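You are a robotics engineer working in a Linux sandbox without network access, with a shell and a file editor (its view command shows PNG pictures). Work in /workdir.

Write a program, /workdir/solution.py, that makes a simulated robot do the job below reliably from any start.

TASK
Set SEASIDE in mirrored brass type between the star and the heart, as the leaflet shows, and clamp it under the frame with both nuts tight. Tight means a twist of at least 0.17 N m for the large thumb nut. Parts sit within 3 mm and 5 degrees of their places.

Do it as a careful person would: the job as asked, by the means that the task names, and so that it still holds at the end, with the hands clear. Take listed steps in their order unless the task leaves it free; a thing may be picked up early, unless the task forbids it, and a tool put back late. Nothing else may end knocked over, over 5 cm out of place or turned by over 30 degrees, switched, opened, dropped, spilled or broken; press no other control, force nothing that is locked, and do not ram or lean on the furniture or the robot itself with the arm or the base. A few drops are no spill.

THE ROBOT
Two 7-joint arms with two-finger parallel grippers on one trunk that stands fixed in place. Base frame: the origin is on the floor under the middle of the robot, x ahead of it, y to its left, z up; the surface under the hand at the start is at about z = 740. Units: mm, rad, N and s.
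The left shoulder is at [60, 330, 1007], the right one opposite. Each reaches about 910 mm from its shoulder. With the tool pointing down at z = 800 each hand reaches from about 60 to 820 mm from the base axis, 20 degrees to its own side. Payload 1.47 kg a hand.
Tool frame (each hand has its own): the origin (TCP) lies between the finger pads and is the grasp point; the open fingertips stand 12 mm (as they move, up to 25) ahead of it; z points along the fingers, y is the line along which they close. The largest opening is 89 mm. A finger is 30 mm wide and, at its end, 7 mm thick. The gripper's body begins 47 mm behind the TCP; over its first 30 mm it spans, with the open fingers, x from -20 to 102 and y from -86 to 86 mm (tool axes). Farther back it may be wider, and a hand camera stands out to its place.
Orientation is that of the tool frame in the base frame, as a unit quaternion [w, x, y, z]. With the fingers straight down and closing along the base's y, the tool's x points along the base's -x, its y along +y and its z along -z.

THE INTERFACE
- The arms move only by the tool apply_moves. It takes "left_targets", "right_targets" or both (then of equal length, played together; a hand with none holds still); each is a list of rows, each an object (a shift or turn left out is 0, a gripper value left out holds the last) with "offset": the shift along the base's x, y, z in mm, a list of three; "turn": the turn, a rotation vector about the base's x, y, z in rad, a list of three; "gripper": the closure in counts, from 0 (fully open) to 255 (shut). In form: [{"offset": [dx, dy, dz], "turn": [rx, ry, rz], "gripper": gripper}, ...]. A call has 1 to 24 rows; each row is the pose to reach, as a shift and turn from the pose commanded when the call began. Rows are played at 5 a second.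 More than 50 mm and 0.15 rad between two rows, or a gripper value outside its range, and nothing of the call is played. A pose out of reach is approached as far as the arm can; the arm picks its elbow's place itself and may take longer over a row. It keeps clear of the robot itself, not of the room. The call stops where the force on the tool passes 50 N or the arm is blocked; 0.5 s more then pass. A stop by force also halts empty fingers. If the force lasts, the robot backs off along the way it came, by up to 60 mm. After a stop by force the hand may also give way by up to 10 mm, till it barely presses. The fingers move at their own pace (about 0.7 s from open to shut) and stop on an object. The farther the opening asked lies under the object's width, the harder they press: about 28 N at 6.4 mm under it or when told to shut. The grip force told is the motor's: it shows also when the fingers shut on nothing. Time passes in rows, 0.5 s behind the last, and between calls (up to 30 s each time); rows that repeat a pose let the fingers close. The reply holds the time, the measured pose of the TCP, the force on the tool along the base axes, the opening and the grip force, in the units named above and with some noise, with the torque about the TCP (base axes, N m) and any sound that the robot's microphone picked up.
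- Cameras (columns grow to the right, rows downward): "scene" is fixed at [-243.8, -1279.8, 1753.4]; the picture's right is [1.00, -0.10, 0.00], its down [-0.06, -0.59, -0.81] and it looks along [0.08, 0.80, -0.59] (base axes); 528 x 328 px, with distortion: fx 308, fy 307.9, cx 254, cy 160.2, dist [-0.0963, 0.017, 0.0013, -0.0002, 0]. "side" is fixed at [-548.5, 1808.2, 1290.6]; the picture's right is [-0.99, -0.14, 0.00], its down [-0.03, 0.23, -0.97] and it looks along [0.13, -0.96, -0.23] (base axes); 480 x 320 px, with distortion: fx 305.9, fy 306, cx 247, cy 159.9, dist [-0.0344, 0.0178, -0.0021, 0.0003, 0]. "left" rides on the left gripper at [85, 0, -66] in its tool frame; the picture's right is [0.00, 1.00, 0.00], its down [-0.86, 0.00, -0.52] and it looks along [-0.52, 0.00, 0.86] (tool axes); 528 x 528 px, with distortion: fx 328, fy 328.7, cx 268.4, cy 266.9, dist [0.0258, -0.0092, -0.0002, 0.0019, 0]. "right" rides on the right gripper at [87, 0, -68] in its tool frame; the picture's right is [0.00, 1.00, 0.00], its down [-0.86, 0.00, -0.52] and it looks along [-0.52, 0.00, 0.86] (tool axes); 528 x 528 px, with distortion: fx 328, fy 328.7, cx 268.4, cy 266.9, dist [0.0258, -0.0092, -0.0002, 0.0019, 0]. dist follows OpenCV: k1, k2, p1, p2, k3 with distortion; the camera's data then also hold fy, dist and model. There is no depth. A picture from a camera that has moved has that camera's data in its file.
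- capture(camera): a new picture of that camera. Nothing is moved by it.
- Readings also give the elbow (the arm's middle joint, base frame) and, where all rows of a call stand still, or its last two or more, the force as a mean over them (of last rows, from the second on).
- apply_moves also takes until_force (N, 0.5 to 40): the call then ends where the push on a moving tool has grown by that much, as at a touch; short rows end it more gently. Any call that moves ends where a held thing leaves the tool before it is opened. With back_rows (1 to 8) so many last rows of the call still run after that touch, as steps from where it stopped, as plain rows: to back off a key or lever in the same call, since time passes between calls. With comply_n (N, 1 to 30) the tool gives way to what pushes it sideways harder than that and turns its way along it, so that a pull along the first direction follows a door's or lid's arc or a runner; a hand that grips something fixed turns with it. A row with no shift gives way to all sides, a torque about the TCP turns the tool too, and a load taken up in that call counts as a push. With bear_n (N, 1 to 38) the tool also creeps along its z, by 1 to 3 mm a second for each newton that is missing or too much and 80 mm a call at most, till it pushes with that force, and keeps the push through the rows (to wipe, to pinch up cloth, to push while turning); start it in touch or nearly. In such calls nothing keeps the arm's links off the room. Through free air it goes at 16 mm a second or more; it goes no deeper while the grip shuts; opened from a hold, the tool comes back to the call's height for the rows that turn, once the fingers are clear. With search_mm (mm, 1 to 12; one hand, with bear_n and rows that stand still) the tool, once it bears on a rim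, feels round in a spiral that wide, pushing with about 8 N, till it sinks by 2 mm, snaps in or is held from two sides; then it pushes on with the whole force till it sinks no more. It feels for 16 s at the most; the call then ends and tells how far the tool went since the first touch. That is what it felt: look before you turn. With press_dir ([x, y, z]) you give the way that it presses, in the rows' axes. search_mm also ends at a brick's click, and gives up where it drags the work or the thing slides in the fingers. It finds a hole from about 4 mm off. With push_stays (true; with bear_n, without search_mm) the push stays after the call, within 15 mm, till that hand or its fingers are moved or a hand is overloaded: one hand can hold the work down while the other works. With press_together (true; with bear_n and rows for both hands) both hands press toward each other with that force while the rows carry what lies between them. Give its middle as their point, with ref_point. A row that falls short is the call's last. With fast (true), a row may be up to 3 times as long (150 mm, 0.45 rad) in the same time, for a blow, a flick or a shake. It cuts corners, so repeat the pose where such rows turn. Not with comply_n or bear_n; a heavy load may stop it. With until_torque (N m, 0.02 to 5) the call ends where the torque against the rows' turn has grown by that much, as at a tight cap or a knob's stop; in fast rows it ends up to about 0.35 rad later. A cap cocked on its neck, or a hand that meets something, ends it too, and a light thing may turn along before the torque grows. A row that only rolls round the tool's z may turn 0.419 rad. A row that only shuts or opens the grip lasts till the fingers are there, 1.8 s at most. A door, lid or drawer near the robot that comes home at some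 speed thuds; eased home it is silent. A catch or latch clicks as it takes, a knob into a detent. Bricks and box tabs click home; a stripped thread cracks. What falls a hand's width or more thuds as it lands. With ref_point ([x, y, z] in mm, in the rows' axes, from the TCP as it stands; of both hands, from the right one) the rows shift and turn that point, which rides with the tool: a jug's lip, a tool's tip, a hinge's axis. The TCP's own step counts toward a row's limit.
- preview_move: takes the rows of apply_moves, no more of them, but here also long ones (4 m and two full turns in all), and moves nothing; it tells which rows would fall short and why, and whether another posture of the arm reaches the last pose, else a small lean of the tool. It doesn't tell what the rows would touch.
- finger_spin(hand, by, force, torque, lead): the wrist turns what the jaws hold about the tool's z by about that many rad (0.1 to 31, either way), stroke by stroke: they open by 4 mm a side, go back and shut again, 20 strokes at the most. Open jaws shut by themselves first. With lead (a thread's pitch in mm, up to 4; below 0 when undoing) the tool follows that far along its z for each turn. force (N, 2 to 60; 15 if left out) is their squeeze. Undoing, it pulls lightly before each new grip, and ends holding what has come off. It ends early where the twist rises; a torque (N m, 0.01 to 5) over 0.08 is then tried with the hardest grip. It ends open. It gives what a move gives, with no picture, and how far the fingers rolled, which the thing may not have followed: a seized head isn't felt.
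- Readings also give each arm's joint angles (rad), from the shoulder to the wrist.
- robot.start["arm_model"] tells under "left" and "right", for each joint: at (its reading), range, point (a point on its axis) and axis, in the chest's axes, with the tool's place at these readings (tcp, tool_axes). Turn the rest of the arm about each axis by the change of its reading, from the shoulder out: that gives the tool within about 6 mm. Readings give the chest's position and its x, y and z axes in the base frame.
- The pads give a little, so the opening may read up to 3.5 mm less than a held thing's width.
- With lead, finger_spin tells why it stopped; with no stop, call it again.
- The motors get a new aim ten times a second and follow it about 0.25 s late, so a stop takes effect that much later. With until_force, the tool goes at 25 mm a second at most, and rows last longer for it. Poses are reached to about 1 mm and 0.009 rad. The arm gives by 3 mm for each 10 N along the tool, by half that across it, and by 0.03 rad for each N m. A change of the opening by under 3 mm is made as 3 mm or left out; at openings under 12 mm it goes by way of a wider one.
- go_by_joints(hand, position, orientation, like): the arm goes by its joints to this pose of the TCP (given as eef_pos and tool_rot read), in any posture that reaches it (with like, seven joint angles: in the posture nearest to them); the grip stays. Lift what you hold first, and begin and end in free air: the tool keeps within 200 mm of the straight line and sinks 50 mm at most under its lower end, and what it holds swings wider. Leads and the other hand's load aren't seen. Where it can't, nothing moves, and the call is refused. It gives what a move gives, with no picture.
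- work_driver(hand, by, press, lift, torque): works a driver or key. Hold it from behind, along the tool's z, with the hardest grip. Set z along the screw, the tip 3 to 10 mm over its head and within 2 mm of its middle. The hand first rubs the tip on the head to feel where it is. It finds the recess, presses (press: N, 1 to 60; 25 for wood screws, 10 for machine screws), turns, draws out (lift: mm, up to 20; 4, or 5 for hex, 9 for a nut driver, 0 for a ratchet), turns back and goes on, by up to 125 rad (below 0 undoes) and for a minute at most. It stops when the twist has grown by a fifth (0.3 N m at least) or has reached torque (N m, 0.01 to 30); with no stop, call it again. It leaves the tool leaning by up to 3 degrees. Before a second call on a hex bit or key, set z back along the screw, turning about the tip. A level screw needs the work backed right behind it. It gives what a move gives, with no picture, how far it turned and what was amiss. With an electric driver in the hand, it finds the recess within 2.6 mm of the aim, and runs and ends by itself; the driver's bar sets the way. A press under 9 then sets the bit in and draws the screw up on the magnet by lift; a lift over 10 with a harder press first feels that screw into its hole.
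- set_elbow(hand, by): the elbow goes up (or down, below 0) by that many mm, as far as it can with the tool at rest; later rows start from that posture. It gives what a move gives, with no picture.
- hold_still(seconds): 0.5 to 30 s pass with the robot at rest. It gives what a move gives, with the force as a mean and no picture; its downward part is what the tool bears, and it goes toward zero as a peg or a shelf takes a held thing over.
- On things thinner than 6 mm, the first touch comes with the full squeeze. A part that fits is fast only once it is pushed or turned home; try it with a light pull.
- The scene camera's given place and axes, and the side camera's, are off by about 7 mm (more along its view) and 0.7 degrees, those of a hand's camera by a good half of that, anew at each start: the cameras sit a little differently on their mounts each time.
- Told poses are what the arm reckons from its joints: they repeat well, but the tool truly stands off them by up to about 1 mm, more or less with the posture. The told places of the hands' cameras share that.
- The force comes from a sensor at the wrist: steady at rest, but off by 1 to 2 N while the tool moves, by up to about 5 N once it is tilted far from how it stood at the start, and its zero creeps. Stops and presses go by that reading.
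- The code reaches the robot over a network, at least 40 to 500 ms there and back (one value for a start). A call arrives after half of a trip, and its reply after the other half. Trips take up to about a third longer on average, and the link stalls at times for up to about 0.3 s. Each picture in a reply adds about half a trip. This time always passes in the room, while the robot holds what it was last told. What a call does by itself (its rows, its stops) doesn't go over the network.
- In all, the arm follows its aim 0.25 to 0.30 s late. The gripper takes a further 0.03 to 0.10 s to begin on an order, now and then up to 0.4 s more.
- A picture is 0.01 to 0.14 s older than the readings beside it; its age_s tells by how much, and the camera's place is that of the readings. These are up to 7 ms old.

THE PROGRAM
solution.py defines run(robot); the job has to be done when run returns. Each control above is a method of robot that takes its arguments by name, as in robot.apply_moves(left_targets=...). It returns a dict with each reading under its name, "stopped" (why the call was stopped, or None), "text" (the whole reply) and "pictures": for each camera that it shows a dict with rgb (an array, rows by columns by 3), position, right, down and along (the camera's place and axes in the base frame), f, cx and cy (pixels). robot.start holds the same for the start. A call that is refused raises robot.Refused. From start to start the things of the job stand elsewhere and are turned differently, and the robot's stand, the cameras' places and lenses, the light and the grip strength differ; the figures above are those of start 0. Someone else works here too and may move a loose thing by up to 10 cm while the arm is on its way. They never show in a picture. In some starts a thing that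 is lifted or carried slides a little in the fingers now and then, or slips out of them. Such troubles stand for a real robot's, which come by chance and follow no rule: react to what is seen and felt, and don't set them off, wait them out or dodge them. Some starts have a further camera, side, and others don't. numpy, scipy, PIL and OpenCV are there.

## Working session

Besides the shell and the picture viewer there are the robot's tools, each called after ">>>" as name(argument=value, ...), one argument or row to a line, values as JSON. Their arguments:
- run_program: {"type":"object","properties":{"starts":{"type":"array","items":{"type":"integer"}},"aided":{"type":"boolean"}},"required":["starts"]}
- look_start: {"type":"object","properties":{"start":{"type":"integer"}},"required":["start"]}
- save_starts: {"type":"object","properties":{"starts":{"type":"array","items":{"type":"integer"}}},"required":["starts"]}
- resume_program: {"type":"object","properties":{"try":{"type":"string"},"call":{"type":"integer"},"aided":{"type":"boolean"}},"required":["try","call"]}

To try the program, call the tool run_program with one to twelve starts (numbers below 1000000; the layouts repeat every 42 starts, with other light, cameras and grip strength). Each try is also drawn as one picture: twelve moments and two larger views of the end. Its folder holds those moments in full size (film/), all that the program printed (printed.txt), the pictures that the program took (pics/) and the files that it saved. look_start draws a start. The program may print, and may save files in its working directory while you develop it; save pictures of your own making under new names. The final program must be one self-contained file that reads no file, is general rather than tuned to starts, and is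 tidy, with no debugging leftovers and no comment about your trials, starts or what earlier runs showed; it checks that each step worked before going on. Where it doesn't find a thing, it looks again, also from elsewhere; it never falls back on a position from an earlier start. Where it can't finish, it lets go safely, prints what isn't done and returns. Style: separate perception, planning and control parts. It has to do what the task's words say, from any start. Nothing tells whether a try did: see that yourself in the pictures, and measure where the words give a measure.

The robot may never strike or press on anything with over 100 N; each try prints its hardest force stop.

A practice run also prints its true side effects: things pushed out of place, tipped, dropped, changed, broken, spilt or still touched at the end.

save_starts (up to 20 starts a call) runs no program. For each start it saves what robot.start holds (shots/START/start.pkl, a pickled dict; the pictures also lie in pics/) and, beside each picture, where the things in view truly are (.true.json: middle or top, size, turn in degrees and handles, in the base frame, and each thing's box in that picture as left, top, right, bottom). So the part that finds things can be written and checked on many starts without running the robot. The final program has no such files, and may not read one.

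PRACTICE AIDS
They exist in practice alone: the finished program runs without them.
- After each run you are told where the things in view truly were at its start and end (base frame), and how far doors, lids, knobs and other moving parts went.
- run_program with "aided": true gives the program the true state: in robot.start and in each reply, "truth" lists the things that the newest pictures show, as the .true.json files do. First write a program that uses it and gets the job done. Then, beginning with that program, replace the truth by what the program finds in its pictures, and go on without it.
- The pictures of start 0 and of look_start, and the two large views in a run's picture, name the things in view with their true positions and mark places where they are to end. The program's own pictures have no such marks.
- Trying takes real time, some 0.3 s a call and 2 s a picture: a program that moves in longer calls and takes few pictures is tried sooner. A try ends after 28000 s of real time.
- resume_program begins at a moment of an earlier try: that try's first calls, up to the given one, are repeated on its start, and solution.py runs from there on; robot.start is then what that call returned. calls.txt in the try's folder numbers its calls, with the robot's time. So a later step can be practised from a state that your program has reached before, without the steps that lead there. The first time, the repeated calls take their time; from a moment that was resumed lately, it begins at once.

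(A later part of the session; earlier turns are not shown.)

```bash
cd /workdir && grep -E '^#|stopped|search_mm' runs/012_start0/trace.txt | grep -v ' plan ' | cut -c1-260 | head -70
```

```text
# 14 survey <664.2 -289.3 752.7|-0.0 -1.7 68.0> [<565.2 -315.9 747.3|0.0 0.0 0.0> <572.3 -247.1 747.3|0.0 0.0 0.0>] 12
# 21 holder <599.4 29.5 740.0|0.0 0.0 43.8> 0.98 1
# 32 work <396.3 10.8 740.0|0.0 0.0 86.6>
# 50 holder <399.9 12.6 740.0|0.0 0.0 86.6> 0.94 1
. 52 apply_moves l {'until_force': 5} 88.4 [395.3, -65.7, 788.4] F [0.2, -0.2, -0.1] w 18.0 27.9 stopped in row 11 (left hand): the force on the tool changed by as much as was asked; the commanded pose now lies on the row's line, as far along as the tool got 
# 52 insert heart 0.64
# 65 holder <400.0 9.8 740.0|0.0 0.0 86.5> 0.91 1
# 65 anchor <1.0 -0.1 0.0|0.0 0.0 0.2> 0.97
. 67 apply_moves l {'until_force': 5} 113.5 [396.2, -45.7, 788.1] F [-0.1, -0.6, 0.0] w 18.0 27.8 stopped in row 11 (left hand): the force on the tool changed by as much as was asked; the commanded pose now lies on the row's line, as far along as the tool got 
# 67 insert E 0.34
# 81 holder <400.0 9.9 740.0|0.0 0.0 86.5> 0.94 1
# 81 anchor <1.5 -0.2 0.0|0.0 0.0 0.2> 0.95
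. 83 apply_moves l {'until_force': 5} 143.6 [397.3, -25.4, 790.1] F [-0.5, -0.7, 0.5] w 18.0 28.6 stopped in row 11 (left hand): the force on the tool changed by as much as was asked; the commanded pose now lies on the row's line, as far along as the tool got 
# 83 insert D 2.34
# 96 holder <399.8 11.0 740.0|0.0 0.0 86.4> 0.98 1
# 96 anchor <0.5 -0.3 0.0|0.0 0.0 0.1> 0.95
. 98 apply_moves l {'until_force': 5} 167.2 [398.3, -3.5, 788.5] F [0.3, -0.5, 0.6] w 18.0 27.6 stopped in row 11 (left hand): the force on the tool changed by as much as was asked; the commanded pose now lies on the row's line, as far along as the tool got 
# 98 insert I 0.74
. 108 apply_moves l  183.4 [684.8, 284.4, 824.8] F [-0.2, -0.5, 0.1] w 0.0 21.4 stopped in row 3 (left hand): the held thing left the tool; the commanded pose is now the measured one 
# 108 SETBACK set_type [4] the left hand fell short: stopped in row 3 (left hand): the held thing left the tool; the commanded pose is now the measured one
# 121 holder <399.7 11.5 740.0|0.0 0.0 86.7> 0.86 0
# 121 anchor <1.1 -0.1 0.0|0.0 0.0 -0.4> 0.95
. 123 apply_moves l {'until_force': 5} 207.8 [400.2, 20.1, 787.9] F [-0.3, -0.4, 0.3] w 18.0 27.6 stopped in row 11 (left hand): the force on the tool changed by as much as was asked; the commanded pose now lies on the row's line, as far along as the tool got 
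# 123 insert S 0.14
# 137 holder <400.1 15.7 740.0|0.0 0.0 86.4> 0.97 1
# 137 anchor <-0.0 0.0 0.0|0.0 0.0 0.0> 0.00
. 139 apply_moves l {'until_force': 5} 233.0 [402.4, 44.0, 795.0] F [0.3, -0.4, 0.3] w 18.0 27.8 stopped in row 9 (left hand): the force on the tool changed by as much as was asked; the commanded pose now lies on the row's line, as far along as the tool got 
# 139 insert A 7.24
. 142 apply_moves l {'bear_n': 8, 'search_mm': 3} 241.9 [400.6, 38.3, 788.0] F [0.0, -0.7, 0.9] w 18.0 28.0 stopped in row 3 (left hand): it sank and bears again, or is held from two sides; the commanded pose is now the measured one ['the left tool went since 
# 142 felt <6.0 0.9 -0.2|0.1 0.2 -0.4>
# 156 holder <399.7 12.5 740.0|0.0 0.0 86.6> 0.95 1
# 156 anchor <-0.4 0.1 0.0|0.0 0.0 0.1> 0.95
. 158 apply_moves l {'until_force': 5} 269.2 [402.7, 60.9, 788.1] F [-0.1, -0.6, 0.2] w 18.0 27.6 stopped in row 11 (left hand): the force on the tool changed by as much as was asked; the commanded pose now lies on the row's line, as far along as the tool got 
# 158 insert E 0.34
# 171 holder <399.9 13.0 740.0|0.0 0.0 86.6> 0.97 1
# 171 anchor <-1.2 -0.3 0.0|0.0 0.0 -0.2> 0.96
. 173 apply_moves l {'until_force': 5} 292.1 [403.9, 82.1, 793.0] F [-0.3, -0.5, 0.3] w 18.0 27.8 stopped in row 9 (left hand): the force on the tool changed by as much as was asked; the commanded pose now lies on the row's line, as far along as the tool got 
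# 173 insert S 5.24
. 176 apply_moves l {'bear_n': 8, 'search_mm': 3} 301.5 [400.5, 82.5, 788.4] F [-3.4, -0.4, 2.8] w 18.0 28.0 stopped in row 3 (left hand): it sank and bears again, or is held from two sides; the commanded pose is now the measured one ['the left tool went since
# 176 felt <0.4 -3.9 -0.6|-0.9 -0.1 -0.4>
# 190 holder <397.8 11.4 740.0|0.0 0.0 87.2> 0.98 1
# 190 anchor <-1.1 -0.0 0.0|0.0 0.0 -0.4> 0.95
. 192 apply_moves l {'until_force': 5} 329.4 [402.2, 101.3, 793.3] F [-0.3, -1.1, 0.2] w 18.0 27.7 stopped in row 9 (left hand): the force on the tool changed by as much as was asked; the commanded pose now lies on the row's line, as far along as the tool got 
# 192 insert star 5.54
. 195 apply_moves l {'bear_n': 8, 'search_mm': 3} 333.8 [401.8, 101.1, 788.0] F [-0.1, -1.2, 0.8] w 18.0 27.9 stopped in row 3 (left hand): it sank and bears again, or is held from two sides; the commanded pose is now the measured one ['the left tool went sinc
# 195 felt <0.9 0.4 -0.2|-0.2 0.0 -0.2>
# 202 frame <667.9 -289.7 760.9|-0.0 -6.7 68.1> 0.74 2
# 206 SETBACK lay_frame [] the grip missed
# 216 frame <674.1 -294.2 750.5|0.0 1.9 62.8> 0.75 2
. 221 apply_moves r  380.1 [564.5, -190.8, 809.9] F [-0.3, 0.8, -0.6] w 0.0 20.9 stopped in row 7 (right hand): the held thing left the tool; the commanded pose is now the measured one 
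# 221 SETBACK lay_frame [] the right hand fell short: stopped in row 7 (right hand): the held thing left the tool; the commanded pose is now the measured one
# 272 SETBACK lay_frame [] the frame is not to be seen
```

```bash
cd /workdir && ls && ls dev dev/src runs && wc -l dev/src/*.py && cat dev/build.sh && cat dev/lib.py && cat dev/rec.py
```

```text
dev
pics
runs
shots
solution.py
start0
summ.py
dev:
base.py
build.sh
cal1.pkl
cal1.py
cal2.pkl
cal3.pkl
cal4.pkl
e1.py
e2.py
e3.py
e4.py
glyphs.pkl
lib.py
mont.py
rec.py
src
t1.py
t10.py
t11.py
t12.py
t13.py
t14.py
t15.py
t16.py
t17.py
t18.py
t19.py
t2.py
t3.py
t4.py
t5.py
t6.py
t7.py
t8.py
t9.py
vis.py

dev/src:
a_geometry.py
b_parts.py
c_camera.py
d_glyphs.py
e_things.py
g_planning.py
h_control.py
i_job.py

runs:
004_start3
005_start0
006_start0
007_start0
008_start101
008_start102
008_start103
008_start109
008_start111
008_start114
009_start0
010_start0
011_start0
012_start0
   88 dev/src/a_geometry.py
   73 dev/src/b_parts.py
  187 dev/src/c_camera.py
  113 dev/src/d_glyphs.py
  172 dev/src/e_things.py
  201 dev/src/g_planning.py
  116 dev/src/h_control.py
  333 dev/src/i_job.py
 1283 total
#!/bin/bash
# build.sh [extra.py] : development build;  build.sh final : the deliverable
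cd /workdir/dev
if [ "$1" = final ]; then cat src/*.py | grep -vE '^\s*(note|tag)\(' > ../solution.py; else cat src/*.py $1 rec.py > ../solution.py; fi
python3 -m py_compile ../solution.py && wc -l ../solution.py; rm -rf ../__pycache__
import glob,pickle,time,sys
for f in sorted(glob.glob('/workdir/dev/src/*.py')): exec(compile(open(f).read(),f,'exec'))
np.set_printoptions(precision=2,suppress=True,linewidth=200)
def toolpose(st,h):
    T=shift(*st[h+'_eef_pos']); q=st[h+'_tool_rot']; T[:3,:3]=Rotation.from_quat([*q[1:],q[0]]).as_matrix(); return T
def load8(s):
    L=pickle.load(open(f'/workdir/runs/008_start{s}/log.pkl','rb')); C={'left':Camera(),'right':Camera()}; V={'left':[],'right':[]}
    for r in L[:-1]:
        for h,p in r['pictures'].items():
            v=View(p,C[h],r['state'][h+'_gripper_width']); v.tag=r['tag']; C[h].note_mount(toolpose(r['state'],h),v.told); V[h].append(v)
    return V,C,L[-1]['things']
def gname(n): return n.split()[1].upper() if n.startswith('letter') else n.split()[0]
def mont(ims,cols,out='/tmp/m.png'):
    h=max(i.shape[0] for i in ims); w=max(i.shape[1] for i in ims); rows=(len(ims)+cols-1)//cols
    M=np.zeros((rows*h,cols*w,3),np.uint8)
    for k,i in enumerate(ims):
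        if i.ndim==2: i=np.dstack([i]*3)
        M[k//cols*h:k//cols*h+i.shape[0],k%cols*w:k%cols*w+i.shape[1]]=np.clip(i,0,255)
    cv2.imwrite(out,M[...,::-1])
def label(im,t,y=12):
    im=np.ascontiguousarray(np.clip(im,0,255).astype(np.uint8)); cv2.putText(im,t,(2,y),0,0.4,(255,0,0),1); return im
def load6():
    L=pickle.load(open('/workdir/runs/006_start0/log.pkl','rb')); C={'left':Camera(),'right':Camera()}; V={'left':[],'right':[]}
    for r in L:
        for h,p in r['pictures'].items():
            if 'state' not in r: continue
            v=View(p,C[h],r['state'][h+'_gripper_width']); C[h].note_mount(toolpose(r['state'],h),v.told); V[h].append(v)
    for h in V: calibrate(V[h][:4])
    return V,C
from scipy.optimize import least_squares
def load(run):
    d=sorted(glob.glob(f'/workdir/runs/{run}*'))[0]; L=pickle.load(open(d+'/log.pkl','rb')); C={'left':Camera(),'right':Camera()}; V={}; st=L[0]['reply']; cal={'left':[],'right':[]}
    for e in L[1:]:
        r=e['reply']
        if e['name']!='capture': st=r; continue
        for h,p in r['pictures'].items():
            v=View(p,C[h],st[h+'_gripper_width']); C[h].note_mount(toolpose(st,h),v.told); V[e['n']]=v; v.tags=e.get('tags',[]); v.truth=r.get('truth'); v.n=e['n']; v.side=h
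            if v.opening>88.3 and len(cal[h])<2: cal[h].append(v)
    for h in cal:
        if cal[h]: calibrate(cal[h])
    return V
def P(T): 
    return None if T is None else '<%.2f %.2f %.2f|%.2f %.2f %.2f>'%(*T[:3,3],*np.degrees(Rotation.from_matrix(T[:3,:3]).as_euler('xyz')))
def overlay(v,pts,box,k=3,img=None,col=(255,0,0)):
    x0,y0,x1,y1=box; im=cv2.resize((v.rgb if img is None else img)[y0:y1,x0:x1],None,fx=k,fy=k,interpolation=cv2.INTER_CUBIC); im=np.ascontiguousarray(np.clip(im,0,255).astype(np.uint8))
    if im.ndim==2: im=np.ascontiguousarray(np.dstack([im]*3))
    for u in v.pixels(pts).reshape(-1,2): cv2.circle(im,(int(round((u[0]-x0+.5)*k-.5)),int(round((u[1]-y0+.5)*k-.5))),0,col,-1)
    return im


# ---- development recorder ----
import pickle as _pk, traceback as _tb, time as _tm
_LOG=[]; _OUT=open('trace.txt','w'); _N=[0]; _TRUTH={}
def _f(a):
    if isinstance(a,np.ndarray) and a.shape==(4,4):
        e=np.degrees(Rotation.from_matrix(a[:3,:3]).as_euler('xyz')); return '<%.1f %.1f %.1f|%.1f %.1f %.1f>'%(*a[:3,3],*e)
    if isinstance(a,(np.ndarray,list,tuple)): return '['+' '.join(_f(x) for x in a)+']'
    if isinstance(a,(float,np.floating)): return '%.2f'%a
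    if isinstance(a,Type): return a.glyph+_f(a.pose)
    return str(a)
def note(*a): print('#',_N[0],*map(_f,a),file=_OUT,flush=True)
def tag(*a): _LOG[-1].setdefault('tags',[]).append(a)
class _Rec:
    def __init__(s,r):
        s._r=r; s.start=r.start; s.Refused=r.Refused; _LOG.append(dict(name='start',n=0,reply=r.start))
    def __getattr__(s,name):
        f=getattr(s._r,name)
        def g(**k):
            _N[0]+=1; r=f(**k)
            _LOG.append(dict(name=name,n=_N[0],reply=r))
            if name=='capture':
                ch=[]
                for t in r.get('truth',[]):
                    key=(t['name'],tuple(t.get('centre',())),t.get('yaw'),t.get('tilt'))
                    if key not in _TRUTH and len(_TRUTH)>0: ch.append('%s%s y%s t%s'%key)
                    _TRUTH[key]=1
                if ch: print('T',_N[0],'; '.join(ch),file=_OUT)
            elif name!='hold_still':
                h=k.get('hand') or ('left' if 'left_targets' in k else 'right')
                ex=[l for l in r['text'].split('\n') if not l.startswith(('left','right','chest','time','the commanded','stopped'))]
                print('.',_N[0],name,h[0],{a:b for a,b in k.items() if not isinstance(b,list) and a!='hand'} or '',r['time'],r[h+'_eef_pos'],'F',r[h+'_force'],'w',r[h+'_gripper_width'],r[h+'_finger_force'],r['stopped'] or '',ex or '',file=_OUT,flush=True)
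            return r
        return g
_run=run
def run(robot):
    try: (globals().get('dev_run') or _run)(_Rec(robot))
    except Exception:
        _tb.print_exc(file=_OUT); print(_tb.format_exc()[-300:])
    _OUT.flush(); _pk.dump(_LOG,open('log.pkl','wb'))
```

```bash
cd /workdir/dev/src && cat a_geometry.py b_parts.py c_camera.py
```

```text
"""Sets SEASIDE in mirrored brass type and clamps it under the frame.

The holder is slid to where both hands reach it.  The left hand sets the nine types from
one end of the row to the other, then the right hand lays the frame over them and screws
down the two thumb nuts.  Units are mm, rad and N; poses are 4 x 4 matrices.
"""
from dataclasses import dataclass, replace
from functools import cached_property, lru_cache

import cv2
import numpy as np
from numpy import pi, radians
from numpy.linalg import inv, norm
from scipy.spatial.transform import Rotation


# ======================================================================================
# Geometry
# ======================================================================================

def shift(x=0.0, y=0.0, z=0.0):
    pose = np.eye(4)
    pose[:3, 3] = x, y, z
    return pose


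def turn(x=0.0, y=0.0, z=0.0):
    pose = np.eye(4)
    pose[:3, :3] = cv2.Rodrigues(np.array([x, y, z], float))[0]
    return pose


def nudge(six):
    """A pose from three shifts and a rotation vector."""
    return shift(*six[:3]) @ turn(*six[3:6])


def level(x, y, z, yaw=0.0):
    return shift(x, y, z) @ turn(z=yaw)


def at_height(pose, z):
    return shift(z=z - pose[2, 3]) @ pose


def placed(pose, points):
    return np.asarray(points, float) @ pose[:3, :3].T + pose[:3, 3]


def yaw_of(pose):
    return np.arctan2(pose[1, 0], pose[0, 0])


def wrap(angle, period=2 * pi):
    return (angle + period / 2) % period - period / 2


def turn_between(first, second):
    """Rotation vector, in base axes, that takes the first pose to the second."""
    return Rotation.from_matrix(second[:3, :3] @ first[:3, :3].T).as_rotvec()


def apart(first, second):
    """Horizontal distance between two poses."""
    return norm(first[:2, 3] - second[:2, 3])


def sheet(width, height, step):
    """Points of a raster in the xy plane, centred on the origin, x along its columns."""
    def axis(length):
        half = round(length / 2 / step)
        return np.arange(-half, half + 1) * step
    x, y = np.meshgrid(axis(width), axis(height))
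    return np.stack([x, y, np.zeros_like(x)], -1)


def distance_to_lines(lines, points):
    points = points[..., :2]
    nearest = np.full(points.shape[:-1], np.inf)
    for line in lines:
        line = np.array(line, float)
        for a, b in zip(line[:-1], line[1:]):
            share = np.clip((points - a) @ (b - a) / ((b - a) @ (b - a)), 0, 1)
            nearest = np.minimum(nearest, norm(points - a - share[..., None] * (b - a), axis=-1))
    return nearest


DOWN = turn(y=pi)


# ======================================================================================
# The parts.  Each has its origin in the middle of its underside.
# ======================================================================================

TABLE_Z = 740.0
BOARD_Z = 747.3

ROW = ('heart', 'E', 'D', 'I', 'S', 'A', 'E', 'S', 'star')   # left to right, seen from FRONT
HALF_TURN_GLYPHS = ('S', 'I')
TYPE_HEIGHT = 24.7
TYPE_FACE_Z = 22.95
TYPE_FOOT_Z = 7.0
TYPE_BODY = 18.0
TYPE_FOOT = 26.0

HOLDER_SIZE = (252.0, 52.0)
POCKET_PITCH = 21.2
POCKET_Z = 13.3
RIM_Z = 20.0
STUD_X = 112.0
STUD_Z = 40.0

FRAME_SIZE = (250.0, 44.0)
FRAME_WINDOW = (190.0, 20.0)
FRAME_HEIGHT = 6.0
FRAME_SEAT_Z = POCKET_Z + TYPE_FOOT_Z

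NUT_WIDTH = 25.0
NUT_BORE = 6.0
NUT_HEIGHT = 21.0

STROKE = 1.23
LETTERS = {
    'S': [[(-4.2, 4.2), (-2, 6), (2, 6), (4.2, 4.2), (4.2, 2), (-4.2, -2), (-4.2, -4.2),
           (-2, -6), (2, -6), (4.2, -4.2)]],
    'E': [[(-4.1, 6), (4.1, 6), (4.1, -6), (-4.1, -6)], [(4.1, 0), (-2.5, 0)]],
    'F': [[(-4.1, 6), (4.1, 6), (4.1, -6)], [(4.1, 0), (-2.5, 0)]],
    'I': [[(-2.56, 6), (2.56, 6)], [(0, 6), (0, -6)], [(-2.56, -6), (2.56, -6)]],
    'T': [[(-5, 6), (5, 6)], [(0, 6), (0, -6)]],
    'A': [[(-5, -6), (0, 6), (5, -6)], [(-3, -2.24), (3, -2.24)]],
    'D': [[(4.4, 6), (4.4, -6), (-0.8, -6), (-4.4, -3), (-4.4, 3), (-0.8, 6), (4.4, 6)]],
    'R': [[(4.2, -6), (4.2, 6), (-1.9, 6), (-4.2, 4.1), (-4.2, 1.9), (-1.9, 0), (4.2, 0)],
          [(-0.4, 0), (-4.2, -6)]],
}
GLYPHS = (*LETTERS, 'star', 'heart')
STAR_MIDDLE = -0.64


def ornament_outline(glyph):
    if glyph == 'star':
        t = np.arange(10) * pi / 5
        radius = np.tile([7.92, 3.64], 5)
        return np.c_[radius * np.sin(t), radius * np.cos(t) + STAR_MIDDLE]
    t = np.linspace(0, 2 * pi, 40, endpoint=False)
    rise = 13 * np.cos(t) - 5 * np.cos(2 * t) - 2 * np.cos(3 * t) - np.cos(4 * t)
    return np.c_[7.15 * np.sin(t) ** 3, 0.438 * rise + 0.92]


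@dataclass
class Type:
    glyph: str
    pose: np.ndarray
    score: float


OPEN = 89.0


def fingertip(opening):
    """How far the fingertips stand ahead of the TCP at this opening."""
    return np.sqrt(55 ** 2 - (opening / 2 - 8.985) ** 2) - 30.54


# ======================================================================================
# Perception: cameras
# ======================================================================================

class Camera:
    """A hand camera: where it is said to sit on the tool, and how far off that is."""

    def __init__(self):
        self.error = np.eye(4)
        self.told_mounts = []
        self.wood_warmth = 0.1

    def note_mount(self, tool, told):
        self.told_mounts.append(inv(tool) @ told)

    @property
    def told_mount(self):
        mounts = np.array(self.told_mounts)
        mount = shift(*mounts[:, :3, 3].mean(0))
        mount[:3, :3] = Rotation.from_matrix(mounts[:, :3, :3]).mean().as_matrix()
        return mount


class View:
    """One picture, with the means to go between its pixels and the base frame."""

    def __init__(self, picture, camera, opening):
        self.camera = camera
        self.opening = opening
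        self.rgb = picture['rgb'].astype(np.float32)
        self.grey = self.rgb.mean(-1)
        self.warmth = (self.rgb[..., 0] - self.rgb[..., 2]) / (3 * self.grey + 10)
        self.told = shift(*picture['position'])
        axes = np.column_stack([picture['right'], picture['down'], picture['along']])
        self.told[:3, :3] = Rotation.from_matrix(axes).as_matrix()
        self.focal = np.array([picture['f'], picture.get('fy', picture['f'])])
        self.centre = np.array([picture['cx'], picture['cy']])
        self.distortion = np.array(picture.get('dist', np.zeros(5)), float)

    @property
    def pose(self):
        return self.told @ self.camera.error

    @property
    def tool(self):
        return self.told @ inv(self.camera.told_mount)

    def pixels(self, points, pose=None):
        seen = placed(inv(self.pose if pose is None else pose), points)
        depth = np.maximum(seen[..., 2], 1e-3)
        x, y = (np.clip(seen[..., i] / depth, -1.5, 1.5) for i in (0, 1))
        r = x * x + y * y
        k1, k2, p1, p2, k3 = self.distortion
        gain = 1 + r * (k1 + r * (k2 + r * k3))
        bent = np.stack([x * gain + 2 * p1 * x * y + p2 * (r + 2 * x * x),
                         y * gain + 2 * p2 * x * y + p1 * (r + 2 * y * y)], -1)
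        return bent * self.focal + self.centre

    def sample(self, image, points, pose=None):
        at = self.pixels(points, pose).astype(np.float32)
        return cv2.remap(image, at[..., 0], at[..., 1], cv2.INTER_LINEAR, borderMode=cv2.BORDER_REPLICATE)

    def pixel_size(self, point):
        return norm(self.pose[:3, 3] - point, axis=-1) / self.focal[0]

    @cached_property
    def clear(self):
        """One where the picture shows the room, zero at its border and on the fingers."""
        mask = np.zeros(self.grey.shape, np.float32)
        mask[3:-3, 3:-3] = 1
        inner, tip = self.opening / 2 - 0.7, fingertip(self.opening) + 1.2
        for side in (-1, 1):
            corners = [(x, side * y, z) for x in (-17.5, 17.5)
                       for y, z in ((inner, tip), (inner + 10, tip), (inner, -58), (inner + 32, -58))]
            at = self.pixels(corners, self.camera.told_mount @ self.camera.error)
            cv2.fillConvexPoly(mask, cv2.convexHull(at.astype(np.int32)), 0)
        mask[490:] = 0
        return mask

    def shows(self, points):
        at = np.clip(np.round(self.pixels(points)).astype(int), 0, np.array(self.grey.shape[::-1]) - 1)
        return self.clear[at[..., 1], at[..., 0]] > 0


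@dataclass
class Edges:
    """Points on a part's edges, with the way each edge runs and the side that is lighter."""
    points: np.ndarray
    along: np.ndarray
    lighter: np.ndarray

    @classmethod
    def of(cls, segments, step):
        """From straight edges, each given as (start, end, way to the lighter side)."""
        rows = []
        for start, end, lighter in np.array(segments, float):
            length = norm(end - start)
            rows += [(point, (end - start) / length, lighter)
                     for point in np.linspace(start, end, max(2, int(length / step) + 1))]
        return cls(*np.array(rows).swapaxes(0, 1))

    def only(self, chosen):
        return Edges(self.points[chosen], self.along[chosen], self.lighter[chosen])

    def seek(self, view, image, camera_pose, reach):
        """Searches the image across each edge.  Gives pixels, normals and step heights."""
        at = view.pixels(self.points, camera_pose)
        along = view.pixels(self.points + 0.2 * self.along, camera_pose) - at
        along /= norm(along, axis=1, keepdims=True) + 1e-9
        normal = along[:, ::-1] * (-1, 1)
        lighter = view.pixels(self.points + 0.2 * self.lighter, camera_pose) - at
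        normal *= np.where((normal * lighter).sum(1) < 0, -1, 1)[:, None]
        steps = np.arange(-reach - 1.5, reach + 1.51, 0.25)
        profile = 0
        for side in (-1, 0, 1):
            line = (at + side * along)[:, None] + steps[:, None] * normal[:, None]
            line = line.astype(np.float32)
            profile = profile + cv2.remap(image, line[..., 0], line[..., 1], cv2.INTER_CUBIC) / 3
        rise = profile[:, 6:] - profile[:, :-6]
        best = rise[:, 3:-3].argmax(1) + 3
        before, peak, after = (rise[np.arange(len(best)), best + k] for k in (-2, 0, 2))
        fine = 0.5 * np.clip(0.5 * (before - after) / np.minimum(before - 2 * peak + after, -1e-6), -1, 1)
        return at + (steps[best + 3] + fine)[:, None] * normal, normal, peak

    def fit(self, view, image, camera_pose, count, reaches):
        """Adjusts so many values, of about unit spread, till the edges lie on steps in the image.

        camera_pose gives the camera's pose in the edges' frame for such values.  Returns the
        values, and for each point whether it found its edge.
        """
        values = np.zeros(count + 1)    # the last one is how far blur moves all the edges
        for reach in reaches:
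            found, normal, height = self.seek(view, image, camera_pose(values[:-1]), reach)
            strong = height > 0.25 * np.percentile(height, 75)

            def misfit(trial):
                at = view.pixels(self.points, camera_pose(trial[:-1]))
                return ((at - found) * normal).sum(1) + 0.4 * np.tanh(trial[-1] / 2)

            for tolerance in reach * np.array([1, 0.5, 0.3, 0.2, 0.2]):
                error = misfit(values)
                slopes = np.array([misfit(values + step) - error for step in 0.01 * np.eye(count + 1)]) / 0.01
                weighted = slopes * strong / (1 + (error / tolerance) ** 2) * 400 / len(error)
                values -= np.linalg.solve(weighted @ slopes.T + np.eye(count + 1), weighted @ error + values)
        return values[:-1], strong & (np.abs(misfit(values)) < 1.0)


FINGER_OUTLINE = [((11, 43.42, 8.95), (-11, 43.42, 8.95), (0, 0, 1)),
                  ((-12.12, 43.42, 7), (-12.12, 43.42, -18), (-1, 0, 0)),
                  ((16, 51.33, 7), (16, 51.33, -1), (0, 1, 0)),
                  ((16, 47.7, 9.61), (16, 50.5, 9.61), (0, 0, 1)),
                  ((12, 55.22, -4), (12, 55.32, -18), (0, 1, 0))]


def calibrate(views):
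    """Finds the camera's true place from the outline of the open fingers in its pictures.

    Returns the share of that outline that was found.
    """
    view = views[-1]
    camera = view.camera
    mount = camera.told_mount
    lightest = np.max([cv2.GaussianBlur(v.grey, (0, 0), 0.5) for v in views], 0)
    edges = Edges.of([*FINGER_OUTLINE, *(np.array(FINGER_OUTLINE) * (1, -1, 1))], 0.8)
    spread = np.array([3, 3, 6, 0.006, 0.006, 0.006])
    steps = [shift(x, y, z) for x in np.arange(-5, 5.1) for y in np.arange(-6, 6.1) for z in np.arange(-18, 18.1, 2)]
    outside, inside = (edges.points + side * edges.lighter for side in (0.6, -0.6))

    def contrast(step):
        light, dark = (view.sample(lightest, points[None], mount @ step) for points in (outside, inside))
        return np.mean((light - dark) / (light + dark + 20))

    start = max(steps, key=contrast)
    values, found = edges.fit(view, lightest, lambda v: mount @ start @ nudge(v * spread), 6, (6, 3, 2))
    camera.error = start @ nudge(values * spread)
    grey, warmth = views[0].grey[:200], views[0].warmth[:200]
    camera.wood_warmth = np.median(warmth[grey > np.percentile(grey, 60)])
    return found.mean()


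def top_view(view, image, z, step):
    """What a picture shows of the work area in the plane at z, zero where it shows nothing."""
    points = placed(shift(530, 0, z), sheet(720, 1400, step))
    shown = view.shows(points)
    return points, view.sample(image, points) * shown, shown
```

```bash
cd /workdir/dev/src && cat d_glyphs.py e_things.py
```

```text
# ======================================================================================
# Perception: types
# ======================================================================================

@lru_cache(None)
def glyph_raster(glyph, blur):
    """The raised strokes of a glyph on a raster of 0.1 mm, blurred by that many mm."""
    points = sheet(26, 26, 0.1)
    if glyph in LETTERS:
        image = np.clip((STROKE - distance_to_lines(LETTERS[glyph], points)) / 0.1 + 0.5, 0, 1)
    else:
        image = np.zeros(points.shape[:2], np.uint8)
        corners = np.round((ornament_outline(glyph) + 13) * 160).astype(np.int32)
        cv2.fillPoly(image, [corners], 1, shift=4)
    return cv2.GaussianBlur(image.astype(np.float32), (0, 0), blur * 10)


def glyph_image(glyph, points, blur):
    at = ((points[..., :2] + 13) * 10).astype(np.float32)
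    return cv2.remap(glyph_raster(glyph, round(blur, 1)), at[..., 0], at[..., 1], cv2.INTER_LINEAR)


@lru_cache(None)
def glyph_bank():
    """Every glyph at every turn, as unit templates on a disc, on a raster of 1 mm."""
    points = sheet(18, 18, 1.0)
    disc = norm(points, axis=-1) < 9.3
    labels = [(glyph, yaw) for glyph in GLYPHS for yaw in radians(np.arange(0, 360, 12))]
    bank = np.array([glyph_image(glyph, placed(turn(z=-yaw), points), 0.8)[disc]
                     for glyph, yaw in labels])
    bank -= bank.mean(1, keepdims=True)
    return labels, bank / norm(bank, axis=1, keepdims=True), disc


def fit_glyph(view, glyph, pose):
    """Slides and turns a type in the plane of its glyph till that matches the picture."""
    step = 0.4
    points = sheet(16.8, 16.8, step)
    blur = np.clip(0.2 + 0.6 * view.pixel_size(pose[:3, 3]), 0.3, 1.2)
    model = glyph_image(glyph, points, blur)
    along_y, along_x = np.gradient(model, step)
    x, y = points[..., 0], points[..., 1]
    used = (glyph_image(glyph, points, 0.9) > 0.06) | (np.hypot(x, y) < 7.2)
    terms = np.stack([model, along_x, along_y, x * along_y - y * along_x,
                      np.ones_like(x), x * model, y * model], -1)[used]
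    solver = np.linalg.pinv(terms)
    for _ in range(12):
        seen = view.sample(view.rgb[..., 1], placed(pose, points + (0, 0, TYPE_HEIGHT)))[used]
        weights = solver @ seen
        if weights[0] < 3:
            return Type(glyph, pose, 0.0)
        dx, dy, dyaw = np.clip(-weights[1:4] / weights[0], (-1, -1, -0.15), (1, 1, 0.15))
        pose = pose @ level(dx, dy, 0, dyaw)
        if np.hypot(dx, dy) + 6 * abs(dyaw) < 0.01:
            break
    return Type(glyph, pose, np.corrcoef(seen, model[used])[0, 1])


def face_colours(view, found):
    """The colours where the dark square face round this glyph has to lie."""
    points = sheet(16.4, 16.4, 0.4)
    rim = (np.abs(points).max(-1) > 5.5) & (glyph_image(found.glyph, points, 0.9) < 0.02)
    return view.sample(view.rgb, placed(found.pose, points + (0, 0, TYPE_FACE_Z)))[rim]


def is_type(view, found):
    corners = placed(found.pose, sheet(17, 17, 8.5) + (0, 0, TYPE_HEIGHT))
    red, _, blue = np.median(face_colours(view, found), 0)
    return found.score > 0.87 and red < 2 * blue + 8 and view.shows(corners).all()


def square_star(view, star):
    """Of the five turns that fit a star, the one in which its square face fits too."""
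    def unevenness(found):
        colours = face_colours(view, found)
        return np.mean(np.abs(colours - np.median(colours, 0)))
    middle = shift(y=STAR_MIDDLE)
    return min((Type('star', star.pose @ middle @ turn(z=k * 2 * pi / 5) @ inv(middle), star.score)
                for k in range(5)), key=unevenness)


def find_types(view, floor_z):
    """The upright types in a picture, taken to stand at this height."""
    labels, bank, disc = glyph_bank()
    points, green, shown = top_view(view, view.rgb[..., 1], floor_z + TYPE_HEIGHT, 1.0)
    windows = np.lib.stride_tricks.sliding_window_view(np.pad(green, 9), disc.shape)
    strokes = cv2.morphologyEx(green, cv2.MORPH_TOPHAT, np.ones((13, 13), np.uint8))
    darkest = cv2.erode(green, np.ones((13, 13), np.uint8))
    promising = cv2.blur(strokes, (11, 11)) > 0.15 * darkest + 4
    near = view.pixel_size(points) < 1.5
    rows, columns = np.nonzero(promising & near & (cv2.erode(shown.astype(np.uint8), np.ones((13, 13))) > 0))
    scores, best = np.zeros((2, *points.shape[:2]), np.float32)
    for part in np.array_split(np.arange(len(rows)), len(rows) // 8000 + 1):
        patches = windows[rows[part], columns[part]][:, disc]
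        patches -= patches.mean(1, keepdims=True)
        match = patches @ bank.T / (norm(patches, axis=1, keepdims=True) + 1e-3)
        scores[rows[part], columns[part]] = match.max(1, initial=0)
        best[rows[part], columns[part]] = match.argmax(1)
    peaks = (scores > 0.62) & (scores == cv2.dilate(scores, np.ones((19, 19), np.uint8)))
    types = []
    for row, column in zip(*np.nonzero(peaks)):
        x, y, _ = points[row, column]
        match = (bank @ windows[row, column][disc]).reshape(len(GLYPHS), -1)
        guesses = [labels[k] for k in np.argsort(-match.ravel())[:6]]
        found = max((fit_glyph(view, glyph, level(x, y, floor_z, yaw)) for glyph, yaw in guesses),
                    key=lambda t: t.score)
        if found.glyph == 'star':
            found = square_star(view, found)
        if is_type(view, found):
            types.append(found)
    return types


# ======================================================================================
# Perception: holder, frame and nuts
# ======================================================================================

def within(points, length, width):
    return (np.abs(points[..., 0]) <= length / 2) & (np.abs(points[..., 1]) <= width / 2)


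def find_bar(view, likeness, z, size, window):
    """The level pose at which a bar of this size best fills what is like it, and how well."""
    step = 2.5
    points, values, _ = top_view(view, likeness.astype(np.float32), z, step)
    best = (-1.0, None)
    for yaw in radians(np.arange(0, 180, 3)):
        local = placed(turn(z=-yaw), sheet(size[0] + 40, size[0] + 40, step))
        inside = within(local, *size) & ~within(local, *window)
        around = within(local, size[0] + 32, size[1] + 32) & ~within(local, size[0] + 10, size[1] + 10)
        kernel = (inside / inside.sum() - around / around.sum()).astype(np.float32) / 2
        _, score, _, (column, row) = cv2.minMaxLoc(
            cv2.filter2D(values, -1, kernel, borderType=cv2.BORDER_CONSTANT))
        if score > best[0]:
            best = (score, level(*points[row, column], yaw))
    return best


def outline(view, pose, sides):
    """The edges that bound a part in this view.

    Each side is (axis, half length, profile); its profile lists corners as (offset, height).
    """
    camera = placed(inv(pose), view.pose[:3, 3])
    segments = []
    for axis, half, profile in sides:
        out, along = np.eye(3)[axis], np.eye(3)[1 - axis]
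        for sign in (-1, 1):
            offset, z = max(profile, key=lambda c: (c[0] - sign * camera[axis]) / (camera[2] - c[1]))
            middle = sign * offset * out + (0, 0, z)
            segments.append((middle - half * along, middle + half * along, sign * out))
    edges = Edges.of(segments, 1.5)
    margins = [view.shows(placed(pose, edges.points + side * edges.lighter)) for side in (-2, 2)]
    return edges.only(margins[0] & margins[1])


def fit_part(view, image, pose, sides, spread, reach):
    """Refines a part's pose on its outline.  Gives the pose, and the edge points that were found."""
    for reaches in ((reach, reach / 2 + 1), (2.5, 2)):
        edges = outline(view, pose, sides)
        if len(edges.points) < 30:
            return pose, 0.0, edges
        values, found = edges.fit(view, image, lambda v: inv(pose @ nudge(v * spread)) @ view.pose, 6, reaches)
        pose = pose @ nudge(values * spread)
    return pose, found.mean(), edges.only(found)


def ends_seen(edges):
    """How many of a bar's two ends are among these edge points."""
    across = np.abs(edges.lighter[:, 0]) > 0.5
    return sum(np.sum(across & (end * edges.points[:, 0] > 0)) >= 6 for end in (-1, 1))


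# The holder's polished flanks mirror the table, so its grey ends at their upper edges.
HOLDER_SIDES = [(1, 119, [(26, POCKET_Z), (18, RIM_Z)]),
                (0, 16, [(126, POCKET_Z), (124, RIM_Z)])]
FRAME_SIDES = [(1, 118, [(22, 0), (22, FRAME_HEIGHT)]),
               (0, 16, [(125, 0), (125, FRAME_HEIGHT)]),
               (0, 7, [(-95, 0), (-95, FRAME_HEIGHT)])]


def greyness(view):
    """One on grey things, minus one on the wooden table and on brass."""
    return np.clip((view.camera.wood_warmth - 0.05 - view.warmth) / 0.025, -1, 1)


def floor_under(view, pose, radius):
    """The height of what a thing stands on, by the colour round it: a grey board or the table."""
    points = placed(at_height(pose, BOARD_Z), ring(radius, 1).points)
    grey = view.sample(greyness(view).astype(np.float32), points[None])[0] > 0
    return BOARD_Z if grey[view.shows(points)].sum() > 0.35 * view.shows(points).sum() else TABLE_Z


def moved_to_floor(view, pose, height, floor_z):
    """The pose, moved along the line of sight to its top till it stands on that floor."""
    eye, top = view.pose[:3, 3], placed(pose, (0, 0, height))
    return shift(*(top - eye) * (floor_z - pose[2, 3]) / (top[2] - eye[2])) @ pose


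def standing_types(view):
    """The types that stand on a board or on the table."""
    types = []
    for found in find_types(view, BOARD_Z):
        floor_z = floor_under(view, found.pose, 23)
        types.append(fit_glyph(view, found.glyph, moved_to_floor(view, found.pose, TYPE_HEIGHT, floor_z)))
    return types


def fit_holder(view, pose, reach=6):
    return fit_part(view, view.rgb[..., 0] - view.rgb[..., 2], pose, HOLDER_SIDES, (5, 5, 0, 0, 0, 0.03), reach)


def find_holder(view):
    score, pose = find_bar(view, greyness(view), TABLE_Z + POCKET_Z, HOLDER_SIZE, window=(192, 30))
    if score < 0.72:
        return None
    pose, share, edges = fit_holder(view, pose @ shift(z=-POCKET_Z))
    return pose if share > 0.55 and ends_seen(edges) == 2 else None


def shows_label(view, holder):
    """Whether the red FRONT label is seen on this side of the holder."""
    flank = holder @ shift(0, -HOLDER_SIZE[1] / 2, POCKET_Z / 2) @ turn(x=pi / 2)
    points = placed(flank, sheet(80, 30, 1.0))
    red, green, blue = np.moveaxis(view.sample(view.rgb, points), -1, 0)
    label = (red > 1.35 * green) & (red - green > 2 * (green - blue)) & view.shows(points)
    return label.sum() > 150 and placed(inv(flank), view.pose[:3, 3])[2] > 0


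def fit_frame(view, pose, reach=6):
    return fit_part(view, view.grey, pose, FRAME_SIDES, (5, 5, 1.5, 0, 0.01, 0.03), reach)


def find_frame(view):
    surround = cv2.morphologyEx(cv2.blur(view.grey, (5, 5)), cv2.MORPH_CLOSE, np.ones((121, 121), np.uint8))
    darkness = np.clip((0.55 - view.grey / (surround + 1)) / 0.1, -1, 1)
    score, pose = find_bar(view, darkness, BOARD_Z + 12, FRAME_SIZE, FRAME_WINDOW)
    if score < 0.55:
        return None
    pose, share, edges = fit_frame(view, pose @ shift(z=-FRAME_HEIGHT))
    return pose if share > 0.6 and ends_seen(edges) == 2 else None


def ring(radius, lighter):
    angle = np.linspace(0, 2 * pi, 36, endpoint=False)
    out = np.c_[np.cos(angle), np.sin(angle), np.zeros(36)]
    return Edges(radius * out, out[:, [1, 0, 2]] * (-1, 1, 0), lighter * out)


def fit_nut(view, pose, spread=(2, 2, 0)):
    """Refines a nut's place on its bore and the rim of its top; None if they aren't there."""
    top = pose @ shift(z=NUT_HEIGHT)
    colour = np.median(view.sample(view.rgb, placed(top, ring(8, 1).points)[None])[0], 0)
    unlike = np.minimum(norm(view.rgb - colour, axis=-1), 0.45 * norm(colour)).astype(np.float32)
    bore, rim = ring(NUT_BORE / 2, -1), ring(NUT_WIDTH / 2, 1)
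    edges = Edges(*(np.vstack(pair) for pair in zip(vars(bore).values(), vars(rim).values())))
    reach = 1.5 / view.pixel_size(top[:3, 3]) + 1
    values, found = edges.fit(view, unlike, lambda v: inv(top @ shift(*v * spread)) @ view.pose, 3, (reach, 2, 2))
    return pose @ shift(*values * spread) if found.mean() > 0.55 else None


def find_nuts(view, floor_z):
    """The nuts that stand at this height: brass discs with a dark bore."""
    step = 1.0
    points, red, shown = top_view(view, view.rgb[..., 0], floor_z + NUT_HEIGHT, step)
    radius = norm(sheet(24, 24, step), axis=-1)

    def mean_over(image, chosen):
        return cv2.filter2D(image.astype(np.float32), -1, (chosen / chosen.sum()).astype(np.float32))

    face = (radius > 4.5) & (radius < 10.5)
    brass = view.sample(view.warmth, points) > view.camera.wood_warmth + 0.04
    level_red = mean_over(red, face) + 1
    unevenness = np.sqrt(np.maximum(mean_over(red ** 2, face) - (level_red - 1) ** 2, 0)) / level_red
    score = (1 - mean_over(red, radius < 2.1) / level_red - 2 * unevenness) * (mean_over(brass & shown, face) > 0.9)
    peaks = (score > 0.12) & (score == cv2.dilate(score, np.ones((21, 21), np.uint8)))
    nuts = [fit_nut(view, shift(*point) @ shift(z=-NUT_HEIGHT)) for point in points[peaks]]
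    return [nut for nut in nuts if nut is not None]


def standing_nuts(view):
    """The nuts that stand on a board or on the table."""
    return [moved_to_floor(view, nut, NUT_HEIGHT, floor_under(view, nut, 22)) for nut in find_nuts(view, BOARD_Z)]
```

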